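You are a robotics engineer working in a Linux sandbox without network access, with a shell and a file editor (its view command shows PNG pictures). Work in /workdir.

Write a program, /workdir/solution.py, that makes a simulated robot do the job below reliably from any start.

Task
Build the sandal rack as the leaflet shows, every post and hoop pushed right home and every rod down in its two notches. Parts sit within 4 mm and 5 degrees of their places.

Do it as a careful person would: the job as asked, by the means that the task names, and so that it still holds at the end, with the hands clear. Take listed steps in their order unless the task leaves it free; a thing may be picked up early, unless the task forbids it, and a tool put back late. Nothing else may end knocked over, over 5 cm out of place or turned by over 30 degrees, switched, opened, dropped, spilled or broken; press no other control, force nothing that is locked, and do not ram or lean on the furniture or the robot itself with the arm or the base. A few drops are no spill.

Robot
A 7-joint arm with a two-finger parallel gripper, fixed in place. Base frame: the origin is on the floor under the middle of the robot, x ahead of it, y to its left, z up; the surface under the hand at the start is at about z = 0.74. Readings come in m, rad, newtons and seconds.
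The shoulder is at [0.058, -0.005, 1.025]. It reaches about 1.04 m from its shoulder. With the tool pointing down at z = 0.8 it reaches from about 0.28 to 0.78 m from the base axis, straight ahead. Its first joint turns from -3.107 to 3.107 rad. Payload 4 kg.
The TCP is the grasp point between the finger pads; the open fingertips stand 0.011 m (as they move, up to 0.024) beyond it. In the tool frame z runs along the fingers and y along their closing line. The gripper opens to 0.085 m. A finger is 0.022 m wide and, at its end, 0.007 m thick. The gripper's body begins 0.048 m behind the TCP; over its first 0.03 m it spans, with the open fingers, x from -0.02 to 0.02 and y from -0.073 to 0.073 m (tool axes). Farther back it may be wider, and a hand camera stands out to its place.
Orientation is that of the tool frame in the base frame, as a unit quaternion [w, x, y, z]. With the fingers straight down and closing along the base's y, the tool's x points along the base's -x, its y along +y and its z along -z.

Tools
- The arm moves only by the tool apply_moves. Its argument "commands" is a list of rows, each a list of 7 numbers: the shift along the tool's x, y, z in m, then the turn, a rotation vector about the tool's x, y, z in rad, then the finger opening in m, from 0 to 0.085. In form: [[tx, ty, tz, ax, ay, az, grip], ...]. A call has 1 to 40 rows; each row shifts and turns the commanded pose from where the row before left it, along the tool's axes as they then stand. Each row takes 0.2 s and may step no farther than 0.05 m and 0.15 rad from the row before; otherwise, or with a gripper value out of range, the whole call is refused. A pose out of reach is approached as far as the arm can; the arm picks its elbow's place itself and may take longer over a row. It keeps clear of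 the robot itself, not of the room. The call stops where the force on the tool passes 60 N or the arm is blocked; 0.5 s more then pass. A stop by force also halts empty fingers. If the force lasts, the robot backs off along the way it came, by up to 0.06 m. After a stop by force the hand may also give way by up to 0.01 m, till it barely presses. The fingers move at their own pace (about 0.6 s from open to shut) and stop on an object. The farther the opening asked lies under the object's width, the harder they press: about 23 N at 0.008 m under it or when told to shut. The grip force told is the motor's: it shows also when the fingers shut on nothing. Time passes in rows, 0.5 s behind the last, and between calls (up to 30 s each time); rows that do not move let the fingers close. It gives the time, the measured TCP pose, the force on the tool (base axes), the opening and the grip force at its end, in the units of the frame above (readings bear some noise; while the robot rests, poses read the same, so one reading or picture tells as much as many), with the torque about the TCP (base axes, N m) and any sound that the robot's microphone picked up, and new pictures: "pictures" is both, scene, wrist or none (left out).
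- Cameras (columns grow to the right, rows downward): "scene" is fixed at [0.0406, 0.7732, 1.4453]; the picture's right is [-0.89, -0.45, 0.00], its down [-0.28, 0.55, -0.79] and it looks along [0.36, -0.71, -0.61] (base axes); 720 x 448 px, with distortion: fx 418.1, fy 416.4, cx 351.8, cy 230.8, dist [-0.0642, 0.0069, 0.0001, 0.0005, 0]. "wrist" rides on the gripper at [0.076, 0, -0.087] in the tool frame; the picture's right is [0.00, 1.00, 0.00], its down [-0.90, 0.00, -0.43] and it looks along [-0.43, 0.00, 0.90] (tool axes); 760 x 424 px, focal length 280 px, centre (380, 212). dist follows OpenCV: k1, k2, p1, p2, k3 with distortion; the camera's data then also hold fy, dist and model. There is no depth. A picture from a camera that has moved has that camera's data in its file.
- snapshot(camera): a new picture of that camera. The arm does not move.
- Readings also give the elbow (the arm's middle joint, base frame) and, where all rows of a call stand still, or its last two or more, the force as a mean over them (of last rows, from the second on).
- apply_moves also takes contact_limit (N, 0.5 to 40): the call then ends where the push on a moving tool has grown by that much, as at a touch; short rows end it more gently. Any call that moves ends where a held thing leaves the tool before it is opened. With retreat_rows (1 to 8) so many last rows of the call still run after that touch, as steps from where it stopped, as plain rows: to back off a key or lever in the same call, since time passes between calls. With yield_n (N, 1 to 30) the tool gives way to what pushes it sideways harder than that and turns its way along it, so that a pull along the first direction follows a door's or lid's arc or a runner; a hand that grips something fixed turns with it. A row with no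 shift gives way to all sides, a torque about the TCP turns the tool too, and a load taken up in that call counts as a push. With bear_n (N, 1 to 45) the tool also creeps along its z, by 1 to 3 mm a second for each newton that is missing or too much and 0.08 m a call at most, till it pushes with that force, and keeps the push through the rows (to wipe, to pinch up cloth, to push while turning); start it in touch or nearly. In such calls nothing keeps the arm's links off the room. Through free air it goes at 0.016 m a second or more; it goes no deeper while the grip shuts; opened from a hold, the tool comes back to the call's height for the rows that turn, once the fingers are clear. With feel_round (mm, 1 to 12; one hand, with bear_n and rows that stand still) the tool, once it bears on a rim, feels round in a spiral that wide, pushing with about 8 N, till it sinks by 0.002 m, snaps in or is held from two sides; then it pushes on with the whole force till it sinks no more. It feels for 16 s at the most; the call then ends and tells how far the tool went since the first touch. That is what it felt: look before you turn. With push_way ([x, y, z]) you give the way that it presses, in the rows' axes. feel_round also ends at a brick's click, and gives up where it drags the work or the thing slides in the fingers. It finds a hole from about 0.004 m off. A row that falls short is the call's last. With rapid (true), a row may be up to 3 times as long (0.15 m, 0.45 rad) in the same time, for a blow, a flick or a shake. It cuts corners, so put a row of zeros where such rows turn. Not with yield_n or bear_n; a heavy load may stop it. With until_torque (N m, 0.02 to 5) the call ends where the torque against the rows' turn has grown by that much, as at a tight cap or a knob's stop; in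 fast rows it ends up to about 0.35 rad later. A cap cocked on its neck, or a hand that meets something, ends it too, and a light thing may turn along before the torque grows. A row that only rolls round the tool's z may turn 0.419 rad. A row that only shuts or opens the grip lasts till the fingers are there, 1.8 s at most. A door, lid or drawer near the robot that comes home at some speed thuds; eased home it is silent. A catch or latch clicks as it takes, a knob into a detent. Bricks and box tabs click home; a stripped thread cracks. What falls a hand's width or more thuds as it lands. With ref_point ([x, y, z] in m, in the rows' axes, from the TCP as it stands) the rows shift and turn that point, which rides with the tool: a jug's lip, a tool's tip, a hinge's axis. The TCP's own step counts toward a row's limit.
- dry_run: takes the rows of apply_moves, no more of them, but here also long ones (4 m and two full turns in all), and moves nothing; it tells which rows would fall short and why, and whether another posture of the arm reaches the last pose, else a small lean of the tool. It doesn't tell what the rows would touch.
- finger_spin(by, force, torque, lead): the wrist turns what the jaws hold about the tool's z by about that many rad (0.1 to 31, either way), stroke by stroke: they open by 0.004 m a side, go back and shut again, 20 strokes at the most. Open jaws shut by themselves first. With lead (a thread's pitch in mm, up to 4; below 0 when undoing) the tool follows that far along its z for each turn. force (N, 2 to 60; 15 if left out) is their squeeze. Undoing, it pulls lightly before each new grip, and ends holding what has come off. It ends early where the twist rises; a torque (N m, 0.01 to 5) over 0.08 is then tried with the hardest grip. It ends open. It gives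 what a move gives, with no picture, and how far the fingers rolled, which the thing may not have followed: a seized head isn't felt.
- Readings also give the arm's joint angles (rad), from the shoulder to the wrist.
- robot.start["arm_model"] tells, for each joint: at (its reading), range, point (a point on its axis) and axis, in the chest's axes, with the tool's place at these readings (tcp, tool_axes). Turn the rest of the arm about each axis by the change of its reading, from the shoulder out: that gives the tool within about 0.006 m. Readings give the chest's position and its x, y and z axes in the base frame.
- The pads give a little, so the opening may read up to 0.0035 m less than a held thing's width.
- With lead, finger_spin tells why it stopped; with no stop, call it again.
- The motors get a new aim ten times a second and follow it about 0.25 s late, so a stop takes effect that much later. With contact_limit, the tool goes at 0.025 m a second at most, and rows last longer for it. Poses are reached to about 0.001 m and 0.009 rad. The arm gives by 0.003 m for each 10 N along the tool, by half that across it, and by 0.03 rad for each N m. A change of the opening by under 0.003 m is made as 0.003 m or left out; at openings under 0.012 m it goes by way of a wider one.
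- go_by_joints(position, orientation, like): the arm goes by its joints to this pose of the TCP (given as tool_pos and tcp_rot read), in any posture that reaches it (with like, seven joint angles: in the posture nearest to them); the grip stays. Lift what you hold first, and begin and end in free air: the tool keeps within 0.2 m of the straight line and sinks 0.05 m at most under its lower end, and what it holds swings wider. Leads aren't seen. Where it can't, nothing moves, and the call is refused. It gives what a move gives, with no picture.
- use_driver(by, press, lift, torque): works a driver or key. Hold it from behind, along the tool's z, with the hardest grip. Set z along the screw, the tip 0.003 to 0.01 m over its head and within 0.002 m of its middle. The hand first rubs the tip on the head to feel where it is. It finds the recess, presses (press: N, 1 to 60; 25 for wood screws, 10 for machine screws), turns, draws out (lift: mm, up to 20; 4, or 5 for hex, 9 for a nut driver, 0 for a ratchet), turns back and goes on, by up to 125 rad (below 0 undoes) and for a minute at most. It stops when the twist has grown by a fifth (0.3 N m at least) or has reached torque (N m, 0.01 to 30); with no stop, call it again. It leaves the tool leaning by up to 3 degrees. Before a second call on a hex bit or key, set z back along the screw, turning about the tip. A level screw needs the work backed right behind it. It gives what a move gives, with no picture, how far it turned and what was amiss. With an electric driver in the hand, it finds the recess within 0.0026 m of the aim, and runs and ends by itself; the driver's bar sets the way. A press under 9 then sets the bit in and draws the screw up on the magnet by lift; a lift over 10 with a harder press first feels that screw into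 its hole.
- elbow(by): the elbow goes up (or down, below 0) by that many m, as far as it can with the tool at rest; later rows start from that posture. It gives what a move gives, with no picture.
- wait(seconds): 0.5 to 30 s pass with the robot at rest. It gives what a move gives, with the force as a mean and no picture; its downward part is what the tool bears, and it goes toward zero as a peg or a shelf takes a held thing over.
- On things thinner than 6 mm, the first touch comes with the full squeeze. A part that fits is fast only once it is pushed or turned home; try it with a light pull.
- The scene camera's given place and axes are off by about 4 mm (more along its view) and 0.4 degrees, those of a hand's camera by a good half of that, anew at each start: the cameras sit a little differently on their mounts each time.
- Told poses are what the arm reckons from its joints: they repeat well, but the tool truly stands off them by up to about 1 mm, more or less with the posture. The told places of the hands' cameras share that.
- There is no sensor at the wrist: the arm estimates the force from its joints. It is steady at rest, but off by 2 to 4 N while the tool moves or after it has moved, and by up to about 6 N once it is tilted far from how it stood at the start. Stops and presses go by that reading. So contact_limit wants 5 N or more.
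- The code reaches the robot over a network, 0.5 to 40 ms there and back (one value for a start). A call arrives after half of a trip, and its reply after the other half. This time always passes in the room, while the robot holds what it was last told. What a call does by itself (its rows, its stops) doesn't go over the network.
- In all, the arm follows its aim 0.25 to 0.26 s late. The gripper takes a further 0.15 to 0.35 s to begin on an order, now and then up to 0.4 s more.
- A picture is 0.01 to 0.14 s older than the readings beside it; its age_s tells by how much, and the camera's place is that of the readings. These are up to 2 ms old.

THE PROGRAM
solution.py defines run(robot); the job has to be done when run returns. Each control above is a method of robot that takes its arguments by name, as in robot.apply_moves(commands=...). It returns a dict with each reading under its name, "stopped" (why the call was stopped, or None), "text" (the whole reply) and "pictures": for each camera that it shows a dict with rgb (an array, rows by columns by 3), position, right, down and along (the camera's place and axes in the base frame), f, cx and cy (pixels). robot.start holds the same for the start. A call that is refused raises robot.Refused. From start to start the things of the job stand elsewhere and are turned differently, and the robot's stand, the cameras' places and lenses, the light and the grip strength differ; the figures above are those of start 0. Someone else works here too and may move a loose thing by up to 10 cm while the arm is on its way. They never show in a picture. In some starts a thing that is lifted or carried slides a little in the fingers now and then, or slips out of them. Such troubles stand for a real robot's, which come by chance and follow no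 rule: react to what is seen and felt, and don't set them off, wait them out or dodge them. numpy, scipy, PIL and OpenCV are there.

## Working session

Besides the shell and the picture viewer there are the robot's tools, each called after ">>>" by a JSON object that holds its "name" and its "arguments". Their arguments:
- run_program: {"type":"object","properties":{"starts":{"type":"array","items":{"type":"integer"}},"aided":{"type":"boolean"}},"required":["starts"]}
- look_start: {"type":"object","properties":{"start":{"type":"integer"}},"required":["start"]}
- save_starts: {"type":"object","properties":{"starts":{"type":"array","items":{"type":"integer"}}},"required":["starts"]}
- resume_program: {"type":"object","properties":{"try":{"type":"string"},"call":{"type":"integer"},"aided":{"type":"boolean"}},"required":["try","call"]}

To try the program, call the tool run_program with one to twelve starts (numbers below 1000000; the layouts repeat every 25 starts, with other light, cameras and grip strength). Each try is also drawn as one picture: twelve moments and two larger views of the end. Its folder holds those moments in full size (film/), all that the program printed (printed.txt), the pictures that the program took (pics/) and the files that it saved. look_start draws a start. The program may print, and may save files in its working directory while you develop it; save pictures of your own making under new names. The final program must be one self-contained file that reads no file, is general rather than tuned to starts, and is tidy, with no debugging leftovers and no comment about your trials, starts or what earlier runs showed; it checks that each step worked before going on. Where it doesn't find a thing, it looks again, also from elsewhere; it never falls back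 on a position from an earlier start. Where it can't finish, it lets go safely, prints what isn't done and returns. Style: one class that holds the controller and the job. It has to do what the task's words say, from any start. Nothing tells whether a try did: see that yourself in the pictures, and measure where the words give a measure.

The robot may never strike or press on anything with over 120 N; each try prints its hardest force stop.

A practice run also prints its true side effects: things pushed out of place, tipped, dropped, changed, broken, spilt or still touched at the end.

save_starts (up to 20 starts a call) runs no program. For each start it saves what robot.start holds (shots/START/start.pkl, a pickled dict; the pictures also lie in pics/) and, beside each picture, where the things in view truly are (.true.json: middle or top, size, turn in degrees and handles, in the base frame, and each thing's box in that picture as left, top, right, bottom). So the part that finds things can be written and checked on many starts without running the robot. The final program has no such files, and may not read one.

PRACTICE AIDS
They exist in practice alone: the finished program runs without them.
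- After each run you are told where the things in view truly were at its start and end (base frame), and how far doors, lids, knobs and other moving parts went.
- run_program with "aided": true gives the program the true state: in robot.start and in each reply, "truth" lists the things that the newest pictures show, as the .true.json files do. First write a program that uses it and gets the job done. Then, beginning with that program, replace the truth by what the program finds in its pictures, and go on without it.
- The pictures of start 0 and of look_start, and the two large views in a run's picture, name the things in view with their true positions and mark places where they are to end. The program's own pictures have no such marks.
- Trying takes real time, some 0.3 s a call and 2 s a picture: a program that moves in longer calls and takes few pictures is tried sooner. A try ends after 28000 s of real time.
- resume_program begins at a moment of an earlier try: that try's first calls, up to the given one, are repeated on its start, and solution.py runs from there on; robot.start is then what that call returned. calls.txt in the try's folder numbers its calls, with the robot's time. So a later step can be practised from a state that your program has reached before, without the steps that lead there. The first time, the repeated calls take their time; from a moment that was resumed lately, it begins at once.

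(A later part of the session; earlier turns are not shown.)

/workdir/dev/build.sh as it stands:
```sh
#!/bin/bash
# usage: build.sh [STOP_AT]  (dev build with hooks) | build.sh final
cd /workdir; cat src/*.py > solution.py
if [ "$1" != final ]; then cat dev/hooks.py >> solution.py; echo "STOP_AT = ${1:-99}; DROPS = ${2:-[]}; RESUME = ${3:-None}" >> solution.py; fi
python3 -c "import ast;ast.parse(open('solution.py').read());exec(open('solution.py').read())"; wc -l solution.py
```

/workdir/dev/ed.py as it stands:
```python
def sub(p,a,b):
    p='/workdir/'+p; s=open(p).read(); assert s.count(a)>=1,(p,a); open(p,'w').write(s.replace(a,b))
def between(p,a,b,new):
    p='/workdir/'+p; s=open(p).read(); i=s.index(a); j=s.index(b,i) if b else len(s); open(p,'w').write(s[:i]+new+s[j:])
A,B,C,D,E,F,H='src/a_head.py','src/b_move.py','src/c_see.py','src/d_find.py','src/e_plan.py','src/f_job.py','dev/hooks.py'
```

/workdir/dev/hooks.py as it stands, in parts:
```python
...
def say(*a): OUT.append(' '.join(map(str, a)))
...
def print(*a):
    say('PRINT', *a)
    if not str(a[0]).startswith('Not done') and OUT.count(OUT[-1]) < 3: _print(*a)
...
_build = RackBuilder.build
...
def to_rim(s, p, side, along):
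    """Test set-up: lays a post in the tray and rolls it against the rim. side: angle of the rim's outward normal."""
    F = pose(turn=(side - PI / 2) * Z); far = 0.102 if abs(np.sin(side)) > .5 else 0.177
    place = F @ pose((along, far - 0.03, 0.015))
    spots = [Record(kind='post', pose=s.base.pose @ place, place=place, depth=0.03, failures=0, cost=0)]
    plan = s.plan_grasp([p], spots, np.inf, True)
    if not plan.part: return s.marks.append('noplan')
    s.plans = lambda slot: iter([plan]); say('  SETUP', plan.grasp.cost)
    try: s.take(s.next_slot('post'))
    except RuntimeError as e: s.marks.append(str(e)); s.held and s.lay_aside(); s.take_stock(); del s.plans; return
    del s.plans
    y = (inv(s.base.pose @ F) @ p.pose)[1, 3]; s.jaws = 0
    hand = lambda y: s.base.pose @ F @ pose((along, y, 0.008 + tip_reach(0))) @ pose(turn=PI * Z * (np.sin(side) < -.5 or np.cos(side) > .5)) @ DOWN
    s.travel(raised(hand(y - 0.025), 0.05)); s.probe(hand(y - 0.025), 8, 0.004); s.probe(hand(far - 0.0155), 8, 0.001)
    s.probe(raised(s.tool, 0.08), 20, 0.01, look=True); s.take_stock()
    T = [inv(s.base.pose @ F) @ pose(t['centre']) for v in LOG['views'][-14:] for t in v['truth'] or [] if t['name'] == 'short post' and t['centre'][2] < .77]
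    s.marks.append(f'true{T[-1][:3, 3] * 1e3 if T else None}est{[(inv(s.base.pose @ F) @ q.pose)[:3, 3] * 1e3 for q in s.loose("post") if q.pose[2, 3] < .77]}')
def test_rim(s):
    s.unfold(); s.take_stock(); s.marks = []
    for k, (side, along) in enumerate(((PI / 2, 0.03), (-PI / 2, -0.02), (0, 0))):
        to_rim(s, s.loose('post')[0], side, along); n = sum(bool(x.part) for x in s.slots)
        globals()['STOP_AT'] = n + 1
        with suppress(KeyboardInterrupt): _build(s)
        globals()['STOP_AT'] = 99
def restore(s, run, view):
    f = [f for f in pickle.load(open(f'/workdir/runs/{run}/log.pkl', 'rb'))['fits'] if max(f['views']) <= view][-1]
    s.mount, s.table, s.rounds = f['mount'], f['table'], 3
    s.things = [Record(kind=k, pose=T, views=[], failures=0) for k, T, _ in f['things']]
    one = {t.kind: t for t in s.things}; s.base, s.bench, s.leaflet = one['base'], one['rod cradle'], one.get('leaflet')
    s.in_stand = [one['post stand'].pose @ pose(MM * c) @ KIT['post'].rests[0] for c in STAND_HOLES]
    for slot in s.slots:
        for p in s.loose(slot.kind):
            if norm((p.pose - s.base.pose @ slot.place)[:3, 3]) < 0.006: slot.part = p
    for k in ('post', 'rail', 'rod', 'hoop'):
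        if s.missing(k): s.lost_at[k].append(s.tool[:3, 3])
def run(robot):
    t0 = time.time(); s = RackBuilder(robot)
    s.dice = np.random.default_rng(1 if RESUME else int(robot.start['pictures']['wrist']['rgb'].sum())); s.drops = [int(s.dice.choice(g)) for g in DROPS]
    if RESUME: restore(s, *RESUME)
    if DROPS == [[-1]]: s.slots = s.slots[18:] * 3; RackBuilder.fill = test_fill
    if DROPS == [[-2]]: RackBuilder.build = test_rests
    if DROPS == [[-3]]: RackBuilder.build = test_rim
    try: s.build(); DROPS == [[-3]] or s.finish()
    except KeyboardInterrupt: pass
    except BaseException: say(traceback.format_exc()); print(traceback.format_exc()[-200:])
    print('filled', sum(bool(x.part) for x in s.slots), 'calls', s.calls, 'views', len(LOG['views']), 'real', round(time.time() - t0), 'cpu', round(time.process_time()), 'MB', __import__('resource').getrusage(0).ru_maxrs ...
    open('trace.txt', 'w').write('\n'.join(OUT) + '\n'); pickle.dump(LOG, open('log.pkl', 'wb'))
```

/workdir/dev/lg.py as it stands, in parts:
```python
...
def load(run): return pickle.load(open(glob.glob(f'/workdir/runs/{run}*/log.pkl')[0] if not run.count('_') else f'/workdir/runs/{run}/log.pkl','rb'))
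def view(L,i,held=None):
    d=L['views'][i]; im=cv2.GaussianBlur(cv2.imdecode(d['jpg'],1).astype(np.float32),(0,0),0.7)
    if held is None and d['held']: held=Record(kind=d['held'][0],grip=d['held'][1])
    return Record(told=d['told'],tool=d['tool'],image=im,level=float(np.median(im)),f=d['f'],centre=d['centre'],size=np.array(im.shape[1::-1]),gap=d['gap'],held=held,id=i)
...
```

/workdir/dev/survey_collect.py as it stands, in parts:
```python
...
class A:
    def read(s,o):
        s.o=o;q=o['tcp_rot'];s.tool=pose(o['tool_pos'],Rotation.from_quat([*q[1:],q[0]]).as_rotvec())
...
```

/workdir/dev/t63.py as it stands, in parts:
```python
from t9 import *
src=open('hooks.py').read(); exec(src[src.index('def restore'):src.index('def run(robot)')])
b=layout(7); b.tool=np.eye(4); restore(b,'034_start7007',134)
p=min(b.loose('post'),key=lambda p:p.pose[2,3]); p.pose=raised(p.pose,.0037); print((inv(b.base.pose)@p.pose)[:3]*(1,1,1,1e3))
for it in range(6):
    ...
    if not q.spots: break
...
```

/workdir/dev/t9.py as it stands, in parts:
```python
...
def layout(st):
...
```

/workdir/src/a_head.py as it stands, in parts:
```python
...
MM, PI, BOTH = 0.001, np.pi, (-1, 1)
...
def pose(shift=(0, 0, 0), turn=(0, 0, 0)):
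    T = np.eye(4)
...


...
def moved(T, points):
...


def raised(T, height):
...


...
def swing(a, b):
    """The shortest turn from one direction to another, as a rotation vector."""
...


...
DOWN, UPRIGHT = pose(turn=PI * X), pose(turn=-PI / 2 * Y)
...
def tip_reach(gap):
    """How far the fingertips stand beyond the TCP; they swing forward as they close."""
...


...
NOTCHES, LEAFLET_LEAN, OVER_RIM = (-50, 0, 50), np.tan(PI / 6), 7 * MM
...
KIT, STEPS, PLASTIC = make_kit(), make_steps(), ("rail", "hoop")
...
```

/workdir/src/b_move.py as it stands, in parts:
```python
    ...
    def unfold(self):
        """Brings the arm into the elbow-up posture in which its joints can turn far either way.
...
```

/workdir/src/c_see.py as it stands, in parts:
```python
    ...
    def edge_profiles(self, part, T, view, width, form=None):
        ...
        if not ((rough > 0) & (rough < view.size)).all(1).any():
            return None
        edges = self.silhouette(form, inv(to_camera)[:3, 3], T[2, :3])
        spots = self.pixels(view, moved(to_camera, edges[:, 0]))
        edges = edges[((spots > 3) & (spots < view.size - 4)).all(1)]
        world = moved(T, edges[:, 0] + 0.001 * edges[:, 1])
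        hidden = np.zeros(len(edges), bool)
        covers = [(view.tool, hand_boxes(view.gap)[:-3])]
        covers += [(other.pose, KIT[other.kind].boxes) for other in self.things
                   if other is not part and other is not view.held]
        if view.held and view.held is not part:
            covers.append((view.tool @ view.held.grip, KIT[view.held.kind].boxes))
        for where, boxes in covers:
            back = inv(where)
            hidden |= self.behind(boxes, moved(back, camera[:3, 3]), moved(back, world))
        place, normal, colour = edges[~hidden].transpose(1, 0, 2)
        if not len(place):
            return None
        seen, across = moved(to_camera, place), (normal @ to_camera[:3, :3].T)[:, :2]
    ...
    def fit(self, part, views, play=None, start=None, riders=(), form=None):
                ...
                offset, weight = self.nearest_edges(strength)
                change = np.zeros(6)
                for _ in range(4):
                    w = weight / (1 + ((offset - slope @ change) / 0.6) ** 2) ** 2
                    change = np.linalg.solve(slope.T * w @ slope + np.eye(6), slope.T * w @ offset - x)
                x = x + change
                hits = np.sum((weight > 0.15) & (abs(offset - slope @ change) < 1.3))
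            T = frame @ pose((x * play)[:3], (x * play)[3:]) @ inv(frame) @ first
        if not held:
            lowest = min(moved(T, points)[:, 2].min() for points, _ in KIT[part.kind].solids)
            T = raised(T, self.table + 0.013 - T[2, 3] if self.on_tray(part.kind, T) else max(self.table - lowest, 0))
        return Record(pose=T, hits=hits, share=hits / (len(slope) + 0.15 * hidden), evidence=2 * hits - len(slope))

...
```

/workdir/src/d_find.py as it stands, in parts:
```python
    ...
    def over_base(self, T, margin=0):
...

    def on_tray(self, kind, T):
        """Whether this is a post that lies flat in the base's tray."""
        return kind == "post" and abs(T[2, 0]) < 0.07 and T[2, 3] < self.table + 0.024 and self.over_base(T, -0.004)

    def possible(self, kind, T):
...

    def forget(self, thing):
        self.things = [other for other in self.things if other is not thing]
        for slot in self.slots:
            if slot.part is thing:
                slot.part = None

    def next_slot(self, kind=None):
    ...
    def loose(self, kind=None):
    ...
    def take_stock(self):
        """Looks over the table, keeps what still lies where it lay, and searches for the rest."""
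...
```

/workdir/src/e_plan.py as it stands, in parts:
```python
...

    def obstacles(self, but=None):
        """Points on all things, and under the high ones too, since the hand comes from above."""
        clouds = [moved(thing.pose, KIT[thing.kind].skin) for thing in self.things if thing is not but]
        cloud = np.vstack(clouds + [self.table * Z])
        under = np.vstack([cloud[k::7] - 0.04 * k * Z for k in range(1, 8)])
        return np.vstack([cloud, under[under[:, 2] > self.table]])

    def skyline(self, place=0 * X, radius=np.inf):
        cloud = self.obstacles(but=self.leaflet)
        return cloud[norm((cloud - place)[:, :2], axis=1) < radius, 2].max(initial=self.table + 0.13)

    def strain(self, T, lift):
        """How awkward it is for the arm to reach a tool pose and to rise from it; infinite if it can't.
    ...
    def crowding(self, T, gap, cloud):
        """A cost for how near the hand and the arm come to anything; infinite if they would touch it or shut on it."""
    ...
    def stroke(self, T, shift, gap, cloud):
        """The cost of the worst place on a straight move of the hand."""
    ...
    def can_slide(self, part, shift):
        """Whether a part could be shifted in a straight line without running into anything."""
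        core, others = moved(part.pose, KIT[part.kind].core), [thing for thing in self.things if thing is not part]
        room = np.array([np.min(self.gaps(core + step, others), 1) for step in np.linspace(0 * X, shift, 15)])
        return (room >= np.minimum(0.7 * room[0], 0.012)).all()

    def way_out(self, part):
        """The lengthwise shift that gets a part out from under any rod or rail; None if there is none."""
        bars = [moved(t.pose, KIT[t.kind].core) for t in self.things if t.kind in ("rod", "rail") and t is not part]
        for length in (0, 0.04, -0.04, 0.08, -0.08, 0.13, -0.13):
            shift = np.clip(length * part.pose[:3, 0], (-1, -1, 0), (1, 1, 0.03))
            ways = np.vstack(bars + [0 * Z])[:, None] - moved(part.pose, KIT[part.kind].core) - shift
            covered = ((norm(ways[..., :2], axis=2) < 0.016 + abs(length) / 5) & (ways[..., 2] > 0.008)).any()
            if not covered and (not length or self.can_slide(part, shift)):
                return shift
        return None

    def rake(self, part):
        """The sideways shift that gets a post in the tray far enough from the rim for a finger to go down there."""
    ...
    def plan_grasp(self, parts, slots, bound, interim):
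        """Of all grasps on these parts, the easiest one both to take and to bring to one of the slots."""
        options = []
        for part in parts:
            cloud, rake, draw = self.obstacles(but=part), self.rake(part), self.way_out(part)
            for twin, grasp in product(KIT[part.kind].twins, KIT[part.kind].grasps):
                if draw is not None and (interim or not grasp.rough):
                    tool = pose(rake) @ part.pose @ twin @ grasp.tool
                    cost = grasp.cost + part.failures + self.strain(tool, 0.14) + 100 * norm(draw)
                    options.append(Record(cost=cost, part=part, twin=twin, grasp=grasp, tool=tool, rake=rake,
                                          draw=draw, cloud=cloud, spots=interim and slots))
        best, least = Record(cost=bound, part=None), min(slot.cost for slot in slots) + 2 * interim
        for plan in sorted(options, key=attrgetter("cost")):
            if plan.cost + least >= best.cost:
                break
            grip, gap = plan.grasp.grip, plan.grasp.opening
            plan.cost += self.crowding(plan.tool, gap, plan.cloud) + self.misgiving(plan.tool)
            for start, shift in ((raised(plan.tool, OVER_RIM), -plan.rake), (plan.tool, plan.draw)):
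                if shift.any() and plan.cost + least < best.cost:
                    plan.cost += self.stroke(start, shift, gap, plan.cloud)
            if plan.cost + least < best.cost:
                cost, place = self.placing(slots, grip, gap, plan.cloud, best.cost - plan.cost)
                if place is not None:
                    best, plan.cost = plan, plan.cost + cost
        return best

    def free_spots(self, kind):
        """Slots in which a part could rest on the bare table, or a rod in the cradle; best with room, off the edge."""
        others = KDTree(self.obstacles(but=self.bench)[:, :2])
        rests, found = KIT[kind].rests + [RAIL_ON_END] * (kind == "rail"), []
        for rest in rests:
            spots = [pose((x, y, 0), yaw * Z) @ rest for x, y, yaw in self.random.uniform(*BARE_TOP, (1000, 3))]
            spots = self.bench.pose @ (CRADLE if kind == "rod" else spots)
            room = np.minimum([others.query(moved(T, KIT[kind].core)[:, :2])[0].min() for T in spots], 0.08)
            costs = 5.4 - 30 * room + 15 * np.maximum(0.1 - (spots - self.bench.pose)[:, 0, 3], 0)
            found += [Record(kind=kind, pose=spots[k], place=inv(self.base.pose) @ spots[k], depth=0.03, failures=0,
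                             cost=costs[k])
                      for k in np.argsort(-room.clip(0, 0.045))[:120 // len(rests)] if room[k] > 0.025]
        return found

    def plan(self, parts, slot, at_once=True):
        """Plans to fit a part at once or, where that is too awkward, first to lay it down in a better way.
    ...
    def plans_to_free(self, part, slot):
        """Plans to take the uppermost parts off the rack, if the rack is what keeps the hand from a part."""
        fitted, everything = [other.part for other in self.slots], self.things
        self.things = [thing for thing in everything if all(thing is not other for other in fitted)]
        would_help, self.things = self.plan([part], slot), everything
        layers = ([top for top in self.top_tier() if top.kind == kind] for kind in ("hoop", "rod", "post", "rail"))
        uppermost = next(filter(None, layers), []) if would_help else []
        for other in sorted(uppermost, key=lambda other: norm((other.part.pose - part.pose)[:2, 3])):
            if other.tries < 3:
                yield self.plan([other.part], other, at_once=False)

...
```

>>> {"name": "run_program", "arguments": {"starts": [3,9], "aided": true}}

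```text
start 3: the program ran to its end; ended at 559 s after 162 calls; force stops 0; side effects: none; picture: runs/039_start3/film.png
truly, at the start (base frame, m): rack base middle [0.537, -0.11, 0.755], turned -83.0 degrees; short post middle [0.383, -0.395, 0.806], turned -90.0 degrees; short post middle [0.383, -0.445, 0.806], turned -90.0 degrees; short post middle [0.383, -0.495, 0.806], turned -90.0 degrees; short post middle [0.383, -0.545, 0.806], turned -90.0 degrees; side rail middle [0.617, -0.362, 0.762], turned -84.0 degrees; side rail middle [0.635, -0.43, 0.762], turned -86.0 degrees; shelf rod middle [0.327, 0.322, 0.749], turned -87.0 degrees; shelf rod middle [0.39, 0.306, 0.758], turned -90.0 degrees; shelf rod middle [0.458, 0.34, 0.758], turned -90.0 degrees; short post middle [0.437, -0.395, 0.806], turned -90.0 degrees; short post middle [0.437, -0.445, 0.806], turned -90.0 degrees; short post middle [0.437, -0.495, 0.806], turned -90.0 degrees; short post middle [0.437, -0.545, 0.806], turned -90.0 degrees; side rail middle [0.677, -0.536, 0.762], turned 75.0 degrees; side rail middle [0.512, -0.607, 0.762], turned 161.0 degrees
truly, at the end (base frame, m): rack base middle [0.535, -0.11, 0.755], turned -83.0 degrees; short post middle [0.638, -0.259, 0.805], turned -38.0 degrees; short post middle [0.383, -0.445, 0.806], turned -90.0 degrees; short post middle [0.383, -0.495, 0.806], turned -90.0 degrees; short post middle [0.383, -0.545, 0.806], turned -90.0 degrees; side rail middle [0.617, -0.362, 0.762], turned -84.0 degrees; side rail middle [0.635, -0.43, 0.762], turned -86.0 degrees; shelf rod middle [0.327, 0.322, 0.749], turned -87.0 degrees; shelf rod middle [0.39, 0.306, 0.758], turned -90.0 degrees; shelf rod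 middle [0.458, 0.34, 0.758], turned -90.0 degrees; short post middle [0.469, -0.279, 0.805], turned 18.0 degrees; short post middle [0.601, 0.059, 0.805], turned -38.0 degrees; short post middle [0.437, -0.495, 0.806], turned -90.0 degrees; short post middle [0.437, -0.545, 0.806], turned -90.0 degrees; side rail middle [0.677, -0.536, 0.762], turned 75.0 degrees; side rail middle [0.512, -0.607, 0.762], turned 161.0 degrees
filled 3 calls 162 views 97 real 558 cpu 129 MB 301 true[ 30.4 103.8  12.5]est[array([ 27.8, 103.6,  13. ])] po0.1/-0.5 noplan po0.3/0.6 noplan po0.1/-0.2

start 9: the program ran to its end; ended at 925 s after 236 calls; force stops 0; side effects: none; picture: runs/039_start9/film.png
truly, at the start (base frame, m): rack base middle [0.484, -0.128, 0.755], turned -90.0 degrees; short post middle [0.283, -0.445, 0.806], turned -90.0 degrees; short post middle [0.283, -0.495, 0.806], turned -90.0 degrees; short post middle [0.283, -0.545, 0.806], turned -90.0 degrees; short post middle [0.283, -0.595, 0.806], turned -90.0 degrees; side rail middle [0.581, -0.379, 0.762], turned -81.0 degrees; side rail middle [0.585, -0.445, 0.762], turned -89.0 degrees; shelf rod middle [0.268, 0.29, 0.758], turned -90.0 degrees; shelf rod middle [0.225, 0.257, 0.749], turned -91.0 degrees; shelf rod middle [0.358, 0.29, 0.758], turned -90.0 degrees; short post middle [0.337, -0.445, 0.806], turned -90.0 degrees; short post middle [0.337, -0.495, 0.806], turned -90.0 degrees; short post middle [0.337, -0.545, 0.806], turned -90.0 degrees; short post middle [0.337, -0.595, 0.806], turned -90.0 degrees; side rail middle [0.565, -0.551, 0.762], turned -75.0 degrees; side rail middle [0.465, -0.673, 0.762], turned 115.0 degrees
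truly, at the end (base frame, m): rack base middle [0.479, -0.127, 0.755], turned -90.0 degrees; short post middle [0.564, -0.288, 0.805], turned -11.0 degrees; short post middle [0.472, 0.052, 0.753], turned -90.0 degrees; short post middle [0.283, -0.545, 0.806], turned -90.0 degrees; short post middle [0.283, -0.595, 0.806], turned -90.0 degrees; side rail middle [0.581, -0.379, 0.762], turned -81.0 degrees; side rail middle [0.585, -0.445, 0.762], turned -89.0 degrees; shelf rod middle [0.268, 0.29, 0.758], turned -90.0 degrees; shelf rod middle [0.225, 0.257, 0.749], turned -91.0 degrees; shelf rod middle [0.358, 0.29, 0.758], turned -90.0 degrees; short post middle [0.393, -0.287, 0.805], turned 11.0 degrees; short post middle [0.337, -0.495, 0.806], turned -90.0 degrees; short post middle [0.337, -0.545, 0.806], turned -90.0 degrees; short post middle [0.337, -0.595, 0.806], turned -90.0 degrees; side rail middle [0.565, -0.551, 0.762], turned -75.0 degrees; side rail middle [0.465, -0.673, 0.762], turned 115.0 degrees
Setback: a post slipped out of the fingers.
ived)
    ~~~~~~~~~^^^^^^^^^^^^^^^^^^^^^^^^^^^^^^^^^^^^^
  File "solution.py", line 396, in move
    raise RuntimeError(f"the arm fell short ({self.stopped})")
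RuntimeError: the arm fell short (None)

filled 2 calls 236 views 143 real 908 cpu 241 MB 313 true[ 25.8 102.4  13. ]est[array([ 29.5, 103.3,  14.9])] po0.5/-0.2 true[-18.8 105.1  13. ]est[array([-19.2, 107.3,  13. ])] po0.1/0.2
```

```bash
cd /workdir; for r in 039_start9 039_start3; do echo == $r; grep -E "find post|  plan |noplan|PRINT|SLOT|laid|SETUP|STOP|probe [0-9]+ (30) " runs/$r/trace.txt | cut -c1-150 | sed -n '2,200p' | head -45; done
```

```text
== 039_start9
  SETUP 3
SLOT 0 post call 15 view 14 t 50.6
    probe 20 30 left [ 0.9  0.1 -0.8] z 900.9 F [0.4, 2.5, -1.8]  gap 0.016
  laid [407.5 -99.7 753. ] [-0.01, 0.0, 1.0] [([0.408, -0.103, 0.753], 90)]
  find post 1 [[377, -98, 755, 0.81, 210.0]] views 25
SLOT 0 post call 58 view 45 t 269.3
    plan [ 376.9 -103.7  754.4] g 3 RELAY   0.016 cost 12.1 tilt 36 [0.5 1.  0.4]
    probe 63 30 left [ 0.9 -0.5 -1.1] z 816.7 F [0.2, -2.7, -2.2]  gap 0.0187
PRINT Setback: a post slipped out of the fingers.
  find post 1 [[473, -109, 753, 0.78, 258.0]] views 48
SLOT 0 post call 80 view 62 t 354.0
    plan [ 472.9 -108.5  753. ] g 3 RELAY   0.016 cost 13.4 tilt 40 [-0.8  0.9 -0.5]
    probe 86 30 left [-0.3 -0.7  0.1] z 813.1 F [2.8, -0.6, -3.3]  gap 0.0157
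  laid [ 427.3 -488.1  800. ] [1.0, -0.01, 0.0] [([0.428, -0.488, 0.8], 0), ([0.337, -0.495, 0.806], 0)]
SLOT 0 post call 104 view 74 t 463.4
    plan [ 427.3 -488.1  800. ] g 0    0.016 cost 0.0 tilt 0 [0.  1.1 0.1]
    probe 109 30 left [-0.5 -0.5  0.2] z 886.5 F [-2.5, 0.3, -1.0]  gap 0.0157
  SETUP 3.6
SLOT 1 post call 120 view 81 t 505.3
    probe 125 30 left [-0.3  0.3  0.4] z 860.4 F [3.6, -0.8, -3.8]  gap 0.016
  laid [ 545.8 -113.3  753. ] [0.0, 0.01, 1.0] [([0.547, -0.109, 0.753], 90)]
  find post 1 [[585, -110, 753, 0.73, 261.0]] views 92
SLOT 1 post call 168 view 112 t 701.0
    plan [ 585.2 -109.6  753. ] g 4 RELAY  RAKE 0.016 cost 18.3 tilt 30 [-0.7  0.9 -0.9]
    probe 175 30 left [-0.5 -0.4 -0.3] z 814.4 F [1.1, -2.2, -3.5]  gap 0.0157
  laid [ 426.7 -485.1  800.2] [1.0, -0.0, 0.0] []
SLOT 1 post call 195 view 124 t 792.5
    plan [ 426.7 -485.1  800.2] g 0    0.016 cost 0.0 tilt 0 [ 0.   1.1 -0. ]
    probe 200 30 left [-0.  -0.5  0. ] z 886.0 F [-0.2, 0.0, -1.7]  gap 0.0157
  SETUP 3
SLOT 2 post call 211 view 131 t 835.1
    probe 217 30 left [-0.3 -0.1  0.4] z 897.5 F [-0.1, 0.1, -0.3]  gap 0.016
  laid [475.   19.9 753. ] [0.0, -0.0, 1.0] [([0.472, 0.018, 0.753], 90)]
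PRINT ived)
PRINT filled 2 calls 236 views 143 real 908 cpu 241 MB 313 true[ 25.8 102.4  13. ]est[array([ 29.5, 103.3,  14.9])] po0.5/-0.2 true[-18.8 105.1  13. ]
== 039_start3
  SETUP 3
SLOT 0 post call 17 view 15 t 53.7
    probe 23 30 left [-0.3 -0.6  0.2] z 898.4 F [-2.5, -1.5, 0.3]  gap 0.0159
  laid [466.1 -91.  753.5] [-0.01, 0.0, 1.0] [([0.466, -0.088, 0.753], 90)]
  find post 1 [[430, -95, 754, 0.76, 180.0]] views 27
SLOT 0 post call 68 view 47 t 281.4
    plan [425.3 -91.7 753.5] g 4 RELAY  RAKE 0.016 cost 18.9 tilt 30 [0.4 1.  0.5]
    probe 75 30 left [-0.5 -0.4 -0.4] z 815.4 F [2.0, -0.5, -1.0]  gap 0.0159
  laid [ 499.8 -435.8  800.6] [1.0, -0.0, 0.0] [([0.5, -0.436, 0.8], 0), ([0.437, -0.445, 0.806], 0), ([0.437, -0.495, 0.806], 0)]
SLOT 0 post call 93 view 59 t 366.0
    plan [ 383.  -394.4  806.1] g 0    0.016 cost 0.0 tilt 0 [-0.   0.9  0.3]
    probe 98 30 left [-0.4  0.4 -0.4] z 891.7 F [-0.9, -1.0, -1.6]  gap 0.0159
SLOT 1 post call 120 view 74 t 436.5
    plan [ 499.6 -435.3  800.5] g 0    0.016 cost 0.0 tilt 0 [-0.   1.2 -0.4]
    probe 125 30 left [-0.7  0.2 -1. ] z 885.8 F [-0.7, -0.8, -1.4]  gap 0.0155
SLOT 2 post call 147 view 90 t 510.9
    plan [ 437.1 -444.2  806.4] g 0    0.016 cost 0.6 tilt 0 [ 0.   1.1 -0.1]
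    probe 151 30 left [-0.1 -0.2  0.2] z 892.5 F [0.6, -1.7, -0.5]  gap 0.0159
PRINT filled 3 calls 162 views 97 real 558 cpu 129 MB 301 true[ 30.4 103.8  12.5]est[array([ 27.8, 103.6,  13. ])] po0.1/-0.5 noplan po0.3/0.6 noplan 
```

```bash
cd /workdir/dev; cat > t64.py <<'E'
from t9 import *
L=pickle.load(open('/workdir/runs/039_start9/log.pkl','rb'))
for f in L['fits']:
    if f['kind']=='post' and 30<max(f['views'])<47 and f['result'][0][2,3]<.77:
        B=[T for k,T,_ in f['things'] if k=='base'][0]; T=inv(B)@f['result'][0]; print(f['views'][-1],T[:3,3]*1e3,T[:3,0].round(3).tolist(),round(f['result'][1],2))
src=open('hooks.py').read(); exec(src[src.index('def restore'):src.index('def run(robot)')])
b=layout(7); b.tool=np.eye(4); restore(b,'034_start7007',134)
p=min(b.loose('post'),key=lambda p:p.pose[2,3]); p.pose=raised(p.pose,.0032)
for bare in (0,1):
    if bare: b.things=[t for t in b.things if all(t is not s.part for s in b.slots)]
    cloud=b.obstacles(but=p); r=b.rake(p); out=[]
    for twin,g in product(KIT['post'].twins,KIT['post'].grasps):
        T=pose(r)@p.pose@twin@g.tool; s=b.strain(T,.14)
        if s<99:
            c=b.crowding(T,g.opening,cloud)
            if c<99: out.append((round(g.cost+s+c,1),g.cost,round(c,1),round(b.stroke(raised(T,OVER_RIM),-r,g.opening,cloud),1),round(np.degrees(np.arccos(-T[2,2])))))
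    print(r,b.way_out(p),np.array(sorted(out)[:8]).tolist())
t=time.time(); q=b.plan([p],b.next_slot('post'),False); print(q and (q.cost,q.grasp.cost),time.time()-t)
E
OMP_NUM_THREADS=1 python3 t64.py
```

```text
32 [28.1  72.93 13.  ] [1.0, -0.005, -0.008] 0.0
44 [ 23.9  103.52  14.41] [-0.994, -0.007, 0.11] 0.72
45 [ 25.59 106.45  16.27] [-0.993, -0.011, 0.114] 0.67
45 [ 22.58 102.34  13.54] [-0.994, -0.002, 0.108] 0.57
45 [ 25.42 106.47  16.05] [-0.994, -0.011, 0.113] 0.66
45 [ 21.98 105.4   13.11] [-0.995, -0.02, 0.099] 0.58
46 [ 21.93 106.7   12.94] [-0.995, -0.02, 0.096] 0.72
[-0.   -0.03  0.  ] [ 0. -0.  0.] []
[-0.   -0.03  0.  ] [ 0. -0.  0.] [[6.2, 4.0, 2.1, 3.0, 1.0], [6.3, 4.2, 2.0, 2.9, 11.0], [6.4, 3.0, 2.6, 3.3, 29.0], [6.5, 4.0, 1.7, 2.5, 29.0], [6.6, 3.0, 3.6, 5.6, 1.0], [6.6, 3.2, 3.3, 5.3, 11.0], [6.9, 4.4, 2.0, 3.4, 23.0], [7.0, 5.0, 2.0, 2.7, 1.0]]
(np.float64(16.031574010805848), 4) 3.0008864402770996
```

```bash
cd /workdir/dev; cat > tt.py <<'E'
from ed import *
sub(D,'''        return kind == "post" and abs(T[2, 0]) < 0.07 and T[2, 3] < self.table + 0.024 and self.over_base(T, -0.004)
''','''        low = kind == "post" and T[2, 3] < self.table + 0.024
        return low and all(self.over_base(T @ pose(0.05 * i * X), -0.002) for i in BOTH)
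''')
sub(C,'''        if not held:
            lowest = min(moved(T, points)[:, 2].min() for points, _ in KIT[part.kind].solids)
            T = raised(T, self.table + 0.013 - T[2, 3] if self.on_tray(part.kind, T) else max(self.table - lowest, 0))
''','''        if not held and self.on_tray(part.kind, T):
            T = pose((*T[:2, 3], self.table + 0.013), swing(T[:3, 0], T[:3, 0] * (1, 1, 0))) @ pose(-T[:3, 3]) @ T
        elif not held:
            lowest = min(moved(T, points)[:, 2].min() for points, _ in KIT[part.kind].solids)
            T = raised(T, max(self.table - lowest, 0))
''')
sub(E,'def obstacles(self, but=None):','def obstacles(self, *but):')
sub(E,'''"""Points on all things, and under the high ones too, since the hand comes from above."""
        clouds = [moved(thing.pose, KIT[thing.kind].skin) for thing in self.things if thing is not but]
        cloud = np.vstack(clouds + [self.table * Z])
''','''"""Points on all things but the given ones; under the high ones too, since the hand comes from above."""
        cloud = np.vstack([moved(thing.pose, KIT[thing.kind].skin) for thing in self.others(*but)] + [self.table * Z])
''')
sub(E,'obstacles(but=self.leaflet)','obstacles(self.leaflet)')
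sub(E,'obstacles(but=self.bench)','obstacles(self.bench)')
sub(E,'self.obstacles(but=part), self.rake','self.obstacles(part, slots[0].part), self.rake')
sub(E,'''depth=0.03, failures=0,
                             cost=costs[k])''','''depth=0.03, failures=0,
                             cost=costs[k], part=None)''')
sub(E,'moved(part.pose, KIT[part.kind].core), [thing for thing in self.things if thing is not part]','moved(part.pose, KIT[part.kind].core), self.others(part)')
sub(E,'for t in self.things if t.kind in ("rod", "rail") and t is not part]','for t in self.others(part) if t.kind in ("rod", "rail")]')
sub(E,'''        fitted, everything = [other.part for other in self.slots], self.things
        self.things = [thing for thing in everything if all(thing is not other for other in fitted)]
''','''        everything, self.things = self.things, self.others(*(other.part for other in self.slots))
''')
sub(D,'''    def forget(self, thing):
        self.things = [other for other in self.things if other is not thing]
''','''    def others(self, *but):
        return [thing for thing in self.things if all(thing is not other for other in but)]

    def forget(self, thing):
        self.things = self.others(thing)
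''')
sub(C,'''        covers += [(other.pose, KIT[other.kind].boxes) for other in self.things
                   if other is not part and other is not view.held]
''','''        covers += [(other.pose, KIT[other.kind].boxes) for other in self.others(part, view.held)]
''')
sub(H,'depth=0.03, failures=0, cost=0)]','depth=0.03, failures=0, cost=0, part=None)]')
E
python3 tt.py; sed -i 's/obstacles(but=/obstacles(/' t*.py; cd ..; dev/build.sh 99 '[[-3]]'; cd dev; sed -i 's/raised(p.pose,.0037)/raised(p.pose,.0032)/' t63.py; (OMP_NUM_THREADS=1 timeout 560 python3 t63.py > /tmp/t63.txt 2>&1 &) ; OMP_NUM_THREADS=1 timeout 570 python3 t9.py > /tmp/t9.txt 2>&1; cat /tmp/t63.txt; cut -c1-220 /tmp/t9.txt
```

```text
1649 solution.py
[[  1.     0.03  -0.01  46.22]
 [ -0.03   1.     0.   106.01]
 [  0.01  -0.     1.    13.05]]
rod 7.8 0 [473.83  70.27 896.82] 0.396094488208782 6 s
post 27.5 9 [507.84 101.19 774.56] 3.6393723610523283 46 s
rod 0.3 0 [363.26 391.07 767.61] 0 1 s
0 17s RELAY rail[g3.0 9.2 r0.83 tilt30 ->[ 0.52 -0.49]] RELAY rod[g7.8 11.5 r0.59 tilt0 ->[0.5  0.29]]
1 16s RELAY rail[g3.0 8.5 r0.81 tilt30 ->[ 0.46 -0.51]] RELAY rod[g7.8 12.9 r0.58 tilt0 ->[0.45 0.34]]
2 14s rail[g2.6 7.1 tilt36] RELAY rod[g7.8 12.5 r0.66 tilt0 ->[0.5  0.34]]
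3 14s RELAY rod[g7.8 11.6 r0.66 tilt0 ->[0.55 0.34]]
4 14s RELAY rod[g7.8 11.4 r0.65 tilt0 ->[0.5  0.39]]
5 17s RELAY rail[g3.0 8.3 r0.81 tilt30 ->[ 0.44 -0.36]] RELAY rod[g7.8 11.3 r0.58 tilt0 ->[0.4  0.34]]
6 14s RELAY rod[g7.8 12.3 r0.62 tilt0 ->[0.5  0.34]]
7 16s RELAY rail[g3.0 8.4 r0.82 tilt30 ->[ 0.56 -0.29]] RELAY rod[g7.8 11.3 r0.65 tilt0 ->[0.5  0.39]]
8 17s RELAY rail[g3.0 8.4 r0.82 tilt30 ->[ 0.52 -0.47]] RELAY rod[g7.8 11.4 r0.58 tilt0 ->[0.45 0.34]]
9 17s RELAY rail[g3.0 9.0 r0.79 tilt30 ->[ 0.55 -0.51]] RELAY rod[g7.8 12.2 r0.55 tilt0 ->[0.45 0.29]]
10 14s RELAY rod[g7.8 12.1 r0.66 tilt0 ->[0.55 0.34]]
11 16s RELAY rail[g3.2 9.4 r0.87 tilt32 ->[ 0.56 -0.52]] RELAY rod[g7.8 12.4 r0.53 tilt0 ->[0.45 0.24]]
12 14s rail[g0.8 7.3 tilt48] RELAY rod[g7.8 11.4 r0.62 tilt0 ->[0.5  0.34]]
13 16s RELAY rail[g3.4 11.2 r0.90 tilt38 ->[ 0.51 -0.41]] RELAY rod[g7.8 12.5 r0.62 tilt0 ->[0.5  0.34]]
14 14s RELAY rod[g7.8 11.5 r0.62 tilt0 ->[0.5  0.34]]
15 17s RELAY rail[g2.7 7.2 r0.78 tilt19 ->[ 0.61 -0.37]] RELAY rod[g7.8 12.6 r0.62 tilt0 ->[0.5  0.34]]
16 8s
17 15s RELAY rod[g7.8 11.8 r0.55 tilt0 ->[0.45 0.29]]
18 13s RELAY rod[g7.8 12.3 r0.68 tilt0 ->[0.45 0.44]]
19 14s rail[g4.6 8.7 tilt36] RELAY rod[g7.8 12.5 r0.55 tilt0 ->[0.45 0.29]]
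20 15s RELAY rod[g7.8 13.2 r0.65 tilt0 ->[0.5  0.39]]
21 15s RELAY rod[g7.8 12.4 r0.55 tilt0 ->[0.45 0.29]]
22 14s RELAY rod[g7.8 11.7 r0.58 tilt0 ->[0.4  0.34]]
23 8s rail[g0.8 7.1 tilt48]
24 14s RELAY rod[g7.8 12.6 r0.65 tilt0 ->[0.5  0.39]]
```

```bash
cd /workdir/dev; cat > tt.py <<'E'
from ed import *
sub(H,'''    hand = lambda y: s.base.pose @ F @ pose((along, y, 0.008 + tip_reach(0))) @ pose(turn=PI * Z * (np.sin(side) < -.5 or np.cos(side) > .5)) @ DOWN
''','''    hands = [lambda y, k=k: s.base.pose @ F @ pose((along, y, 0.008 + tip_reach(0))) @ pose(turn=PI / 2 * Z * k) @ DOWN for k in (0, 2)]
    hand = min(hands, key=lambda h: s.strain(h(y), .1))
''')
between(H,'def test_rim(s):','def restore(s, run, view):','''def test_rim(s):
    s.unfold(); s.take_stock(); s.marks = []
    turned = abs(s.base.pose[0, 0]) < 0.5; near = s.base.pose[0, 3] < 0.5
    side = (0 if near else -PI / 2) if turned else PI / 2
    for p in s.loose('post'):
        to_rim(s, p, side, 0.03 * bool(side))
        if s.marks[-1].startswith('true'): break
    low = [q for q in s.loose('post') if q.pose[2, 3] < .77]
    for q in low: q.failures = 25
    globals()['STOP_AT'] = 10
    with suppress(KeyboardInterrupt): _build(s)
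    for q in low: q.failures = 0
    globals()['STOP_AT'] = 13; s.marks.append(f'NOW{s.calls}'); say('SLOT NOW')
    _build(s)
''')
E
python3 tt.py; cd ..; dev/build.sh 99 '[[-3]]'
```

```text
1657 solution.py
```

>>> {"name": "run_program", "arguments": {"starts": [7,3,9], "aided": true}}

```text
start 7: the program ran to its end; ended at 1325 s after 387 calls; force stops 0; side effects: none; picture: runs/040_start7/film.png
truly, at the start (base frame, m): rack base middle [0.474, 0.02, 0.755], turned 1.0 degrees; short post middle [0.333, -0.345, 0.806], turned -90.0 degrees; short post middle [0.333, -0.395, 0.806], turned -90.0 degrees; short post middle [0.333, -0.445, 0.806], turned -90.0 degrees; short post middle [0.333, -0.495, 0.806], turned -90.0 degrees; side rail middle [0.422, -0.137, 0.762], turned 89.0 degrees; side rail middle [0.541, -0.344, 0.762], turned -69.0 degrees; shelf rod middle [0.278, 0.352, 0.749], turned -84.0 degrees; shelf rod middle [0.352, 0.39, 0.758], turned -96.0 degrees; shelf rod middle [0.408, 0.39, 0.758], turned -90.0 degrees; short post middle [0.387, -0.345, 0.806], turned -90.0 degrees; short post middle [0.387, -0.395, 0.806], turned -90.0 degrees; short post middle [0.387, -0.445, 0.806], turned -90.0 degrees; short post middle [0.387, -0.495, 0.806], turned -90.0 degrees; side rail middle [0.568, -0.451, 0.762], turned -96.0 degrees; side rail middle [0.635, -0.58, 0.762], turned -74.0 degrees
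truly, at the end (base frame, m): rack base middle [0.474, 0.022, 0.755], turned 1.0 degrees; short post middle [0.633, 0.109, 0.929], turned -63.0 degrees; short post middle [0.636, -0.061, 0.929], turned -26.0 degrees; short post middle [0.316, -0.066, 0.929], turned -45.0 degrees; short post middle [0.313, 0.104, 0.805], turned 23.0 degrees; side rail middle [0.314, 0.019, 0.867], turned -179.0 degrees; side rail middle [0.634, 0.024, 0.867], turned 1.0 degrees; shelf rod middle [0.474, 0.022, 0.884], turned -179.0 degrees; shelf rod middle [0.475, -0.029, 0.884], turned -179.0 degrees; shelf rod middle [0.474, 0.071, 0.884], turned -179.0 degrees; short post middle [0.313, 0.104, 0.929], turned -61.0 degrees; short post middle [0.633, 0.109, 0.805], turned -89.0 degrees; short post middle [0.636, -0.061, 0.805], turned -44.0 degrees; short post middle [0.315, -0.066, 0.805], turned -66.0 degrees; side rail middle [0.568, -0.451, 0.762], turned -96.0 degrees; side rail middle [0.635, -0.58, 0.762], turned -74.0 degrees
filled 13 calls 387 views 199 real 1398 cpu 228 MB 306 the fingers did not get round a post the fingers did not get round a post true[ 30.7 104.1  12.4]est[array([ 34., 107.,  13.])] po0.2/-0.4 po0.3/0.4 po0.1/-0.0 po0.2/-0.2 ra0.2/-0.4 ra0.0/-0.2 ro0.6/-0.2 ro0.5/-0.7 ro0.8/-0.9 po0.9/0.4 NOW263 ro1.1/-0.1 po0.1/-0.8 po0.6/0.0 po0.2/0.7

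start 3: the program ran to its end; ended at 1374 s after 387 calls; force stops 0; side effects: none; picture: runs/040_start3/film.png
truly, at the start (base frame, m): rack base middle [0.537, -0.11, 0.755], turned -83.0 degrees; short post middle [0.383, -0.395, 0.806], turned -90.0 degrees; short post middle [0.383, -0.445, 0.806], turned -90.0 degrees; short post middle [0.383, -0.495, 0.806], turned -90.0 degrees; short post middle [0.383, -0.545, 0.806], turned -90.0 degrees; side rail middle [0.617, -0.362, 0.762], turned -84.0 degrees; side rail middle [0.635, -0.43, 0.762], turned -86.0 degrees; shelf rod middle [0.327, 0.322, 0.749], turned -87.0 degrees; shelf rod middle [0.39, 0.306, 0.758], turned -90.0 degrees; shelf rod middle [0.458, 0.34, 0.758], turned -90.0 degrees; short post middle [0.437, -0.395, 0.806], turned -90.0 degrees; short post middle [0.437, -0.445, 0.806], turned -90.0 degrees; short post middle [0.437, -0.495, 0.806], turned -90.0 degrees; short post middle [0.437, -0.545, 0.806], turned -90.0 degrees; side rail middle [0.677, -0.536, 0.762], turned 75.0 degrees; side rail middle [0.512, -0.607, 0.762], turned 161.0 degrees
truly, at the end (base frame, m): rack base middle [0.537, -0.11, 0.755], turned -83.0 degrees; short post middle [0.641, -0.258, 0.805], turned -44.0 degrees; short post middle [0.603, 0.059, 0.805], turned -16.0 degrees; short post middle [0.472, -0.278, 0.929], turned -106.0 degrees; side rail middle [0.556, -0.268, 0.867], turned -83.0 degrees; side rail middle [0.518, 0.05, 0.867], turned -83.0 degrees; shelf rod middle [0.538, -0.109, 0.884], turned 97.0 degrees; shelf rod middle [0.586, -0.104, 0.884], turned 97.0 degrees; shelf rod middle [0.458, 0.34, 0.758], turned -90.0 degrees; short post middle [0.603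, 0.06, 0.929], turned 84.0 degrees; short post middle [0.472, -0.278, 0.805], turned -83.0 degrees; short post middle [0.434, 0.04, 0.805], turned -25.0 degrees; short post middle [0.434, 0.039, 0.929], turned -39.0 degrees; side rail middle [0.677, -0.536, 0.762], turned 75.0 degrees; side rail middle [0.512, -0.607, 0.762], turned 161.0 degrees; shelf rod middle [0.503, 0.34, 0.758], turned -90.0 degrees
Setback: a post slipped out of the fingers.
Setback: a post slipped out of the fingers.
filled 13 calls 387 views 212 real 1562 cpu 346 MB 415 true[ 31.1 104.3  12.6]est[array([ 29.8, 107.3,  13. ])] po0.1/-0.5 po0.1/-0.1 po0.1/-0.0 po0.2/-1.0 ra0.2/-0.3 ra0.1/-0.3 ro0.8/-0.5 ro0.6/-0.8 ro0.7/0.3 po0.2/0.2 NOW250 ro1.2/-0.6 po0.0/-1.1 po0.3/0.2 po0.2/-0.6

start 9: the program ran to its end; ended at 2100 s after 623 calls; force stops 0; side effects: none; picture: runs/040_start9/film.png
truly, at the start (base frame, m): rack base middle [0.484, -0.128, 0.755], turned -90.0 degrees; short post middle [0.283, -0.445, 0.806], turned -90.0 degrees; short post middle [0.283, -0.495, 0.806], turned -90.0 degrees; short post middle [0.283, -0.545, 0.806], turned -90.0 degrees; short post middle [0.283, -0.595, 0.806], turned -90.0 degrees; side rail middle [0.581, -0.379, 0.762], turned -81.0 degrees; side rail middle [0.585, -0.445, 0.762], turned -89.0 degrees; shelf rod middle [0.268, 0.29, 0.758], turned -90.0 degrees; shelf rod middle [0.225, 0.257, 0.749], turned -91.0 degrees; shelf rod middle [0.358, 0.29, 0.758], turned -90.0 degrees; short post middle [0.337, -0.445, 0.806], turned -90.0 degrees; short post middle [0.337, -0.495, 0.806], turned -90.0 degrees; short post middle [0.337, -0.545, 0.806], turned -90.0 degrees; short post middle [0.337, -0.595,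 0.806], turned -90.0 degrees; side rail middle [0.565, -0.551, 0.762], turned -75.0 degrees; side rail middle [0.465, -0.673, 0.762], turned 115.0 degrees
truly, at the end (base frame, m): rack base middle [0.484, -0.128, 0.755], turned -90.0 degrees; short post middle [0.569, 0.032, 0.929], turned -55.0 degrees; short post middle [0.399, -0.288, 0.929], turned -45.0 degrees; short post middle [0.569, 0.032, 0.805], turned -23.0 degrees; short post middle [0.399, 0.032, 0.805], turned -56.0 degrees; side rail middle [0.483, -0.288, 0.867], turned -90.0 degrees; side rail middle [0.447, -0.527, 0.753], turned 164.0 degrees; shelf rod middle [0.483, -0.127, 0.884], turned 90.0 degrees; shelf rod middle [0.225, 0.257, 0.749], turned -91.0 degrees; shelf rod middle [0.533, -0.127, 0.884], turned 90.0 degrees; short post middle [0.399, 0.032, 0.929], turned -17.0 degrees; short post middle [0.398, -0.287, 0.805], turned -136.0 degrees; short post middle [0.568, -0.288, 0.805], turned -68.0 degrees; short post middle [0.568, -0.288, 0.929], turned -45.0 degrees; side rail middle [0.484, 0.032, 0.867], turned 90.0 degrees; side rail middle [0.465, -0.673, 0.762], turned 115.0 degrees
Setback: a rod slipped out of the fingers.
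Setback: the fingers did not get round a post.
Setback: a rail slipped out of the fingers.
filled 13 calls 623 views 318 real 2232 cpu 439 MB 420 the fingers did not get round a post true[  0.7 178.8  13. ]est[array([  1.4, 181.8,  13. ])] po0.4/-0.4 po0.5/0.2 po0.3/-0.3 po0.1/-1.0 ra0.6/-0.1 ra0.2/-0.3 ro1.0/-0.5 ro1.5/-0.1 ro1.2/-0.3 po0.4/-0.6 NOW276 ra0.3/-0.2 ro1.7/-0.9 ro0.7/0.3 ro1.0/3.7 po0.3/-0.5 po0.9/0.4 po0.3/-0.4 po0.6/0.0
```

```bash
cd /workdir; for r in 040_start7 040_start3 040_start9; do echo == $r; sed -n '/SLOT NOW/,$p' runs/$r/trace.txt | grep -E "find post|  plan |noplan|PRINT|SETUP|STOP" | cut -c1-130 | head -30; done
```

```text
== 040_start7
    noplan [[504.0, 128.0, 754.0]]
    plan [504.1 128.4 753.6] g 4 RELAY  RAKE 0.016 cost 17.3 tilt 30 [0.1 1.6 0.2]
    plan [473.1  71.5 884.6] g 0 RELAY   0.012 cost 6.2 tilt 0 [-0.   0.9  0.2]
    plan [504.1 128.4 753.6] g 9 RELAY  RAKE 0.016 cost 23.6 tilt 36 [-0.2  1.6 -0.3]
    plan [361.6 390.3 756.9] g 0    0.012 cost 0.3 tilt 0 [ 0.   0.7 -0.7]
    plan [ 491.8 -218.   800.6] g 0    0.016 cost 0.0 tilt 0 [0.  0.8 0.1]
    plan [ 336.3 -393.7  806.1] g 0    0.016 cost 1.8 tilt 4 [-0.1  0.9  0.3]
    plan [ 330.2 -350.2  806. ] g 0    0.016 cost 1.9 tilt 5 [ 0.1  0.9 -0.6]
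PRINT filled 13 calls 387 views 199 real 1398 cpu 228 MB 306 the fingers did not get round a post the fingers did not get round a 
== 040_start3
    noplan [[646.0, -126.0, 753.0]]
    plan [ 645.7 -126.   753.4] g 4 RELAY  RAKE 0.016 cost 17.1 tilt 30 [0.4 1.5 0.9]
    plan [ 586.  -102.8  884.4] g 0 RELAY   0.012 cost 7.1 tilt 0 [-0.   1.1  1.3]
    plan [ 645.7 -126.   753.4] g 9 RELAY  RAKE 0.016 cost 24.2 tilt 36 [-0.5  1.6 -0.8]
    STOP 290 stopped in row 9: the held thing left the tool; the commanded pose is now the measured one [0.1 1.1 0.1 0.9 0.4 1.5 0
PRINT Setback: a post slipped out of the fingers.
  find post 1 [[615, -124, 753, 0.69, 168.0]] views 162
    plan [ 614.6 -124.   753.4] g 4.6 RELAY   0.016 cost 15.2 tilt 36 [-0.5  1.4 -0.8]
    plan [367.5 342.1 757.2] g 0    0.012 cost 0.4 tilt 0 [-0.   0.6 -0.7]
    plan [ 383.3 -544.2  805.3] g 0    0.016 cost 0.1 tilt 0 [ 0.   1.2 -0.6]
    plan [ 571.3 -382.6  802.3] g 0    0.016 cost 0.1 tilt 0 [0.  1.2 0.1]
    plan [ 437.2 -544.3  806. ] g 0    0.016 cost 0.6 tilt 0 [-0.   1.3 -0.2]
PRINT filled 13 calls 387 views 212 real 1562 cpu 346 MB 415 true[ 31.1 104.3  12.6]est[array([ 29.8, 107.3,  13. ])] po0.1/-0.5 p
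== 040_start9
    noplan [[484.0, 56.0, 753.0]]
    plan [483.6  55.8 753. ] g 4.6 RELAY  RAKE 0.016 cost 18.7 tilt 36 [0.1 1.5 0.1]
    plan [ 482.6 -127.5  884. ] g 0 RELAY   0.012 cost 7.0 tilt 0 [0.  0.9 1.3]
    noplan [[484.0, 56.0, 753.0]]
    plan [483.6  55.8 753. ] g 4.6 RELAY  RAKE 0.016 cost 18.7 tilt 36 [0.1 1.5 0.1]
    plan [ 532.6 -127.6  884. ] g 0 RELAY   0.012 cost 7.2 tilt 0 [-0.   1.   1.3]
    noplan [[484.0, 56.0, 753.0]]
    plan [483.6  55.8 753. ] g 4.6 RELAY  RAKE 0.016 cost 18.7 tilt 36 [0.1 1.5 0.1]
    plan [ 432.6 -127.3  884. ] g 0 RELAY   0.012 cost 8.9 tilt 0 [0.  0.8 1.2]
    noplan [[484.0, 56.0, 753.0]]
    plan [483.6  55.8 753. ] g 4.6 RELAY  RAKE 0.016 cost 18.7 tilt 36 [0.1 1.5 0.1]
    plan [ 567.1 -287.7  929. ] g 0 RELAY   0.016 cost 4.3 tilt 0 [-0.   1.4 -0.1]
    noplan [[484.0, 56.0, 753.0]]
    plan [483.6  55.8 753. ] g 4.6 RELAY  RAKE 0.016 cost 19.4 tilt 36 [0.1 1.5 0.1]
    plan [483.   32.5 867. ] g 0 RELAY   0.026000000000000002 cost 5.3 tilt 0 [-0.   0.9  0.1]
    plan [483.6  55.8 753. ] g 4 RELAY  RAKE 0.016 cost 32.8 tilt 0 [-0.   0.5  0.2]
PRINT Setback: the fingers did not get round a post.
  find post 1 [] views 212
    plan [482.8  27.5 753. ] g 4 RELAY  RAKE 0.016 cost 32.8 tilt 0 [-0.   0.5  0.1]
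    plan [ 414.7 -518.6  762.1] g 0    0.026000000000000002 cost 0.1 tilt 0 [0.  1.  0.7]
    STOP 452 stopped in row 4: the held thing left the tool; the commanded pose is now the measured one [-0.9  0.9  0.1  0.9 -0.1 
PRINT Setback: a rail slipped out of the fingers.
    plan [ 565.8 -551.2  762.4] g 0.4    0.026000000000000002 cost 3.0 tilt 24 [0.4 1.1 1.7]
    plan [356.8 291.3 757.6] g 0.5    0.012 cost 1.4 tilt 0 [-0.   0.5 -0.8]
    plan [311.6 292.7 756.8] g 0    0.012 cost 0.4 tilt 0 [-0.   0.4 -0.7]
    plan [490.8 291.1 756.8] g 0    0.012 cost 1.5 tilt 0 [-0.   0.7 -1. ]
    plan [ 473. -404.  800.] g 0    0.016 cost 0.0 tilt 0 [-0.  1.  0.]
    plan [ 282.6 -494.2  805.6] g 0    0.016 cost 0.4 tilt 0 [0.  1.  0.4]
    plan [ 286.7 -445.4  806. ] g 0    0.016 cost 1.6 tilt 5 [-0.1  1.  -0.6]
    plan [ 531.7 -447.1  748.1] g 3 RELAY   0.016 cost 12.9 tilt 30 [-0.5  1.3 -1.1]
```

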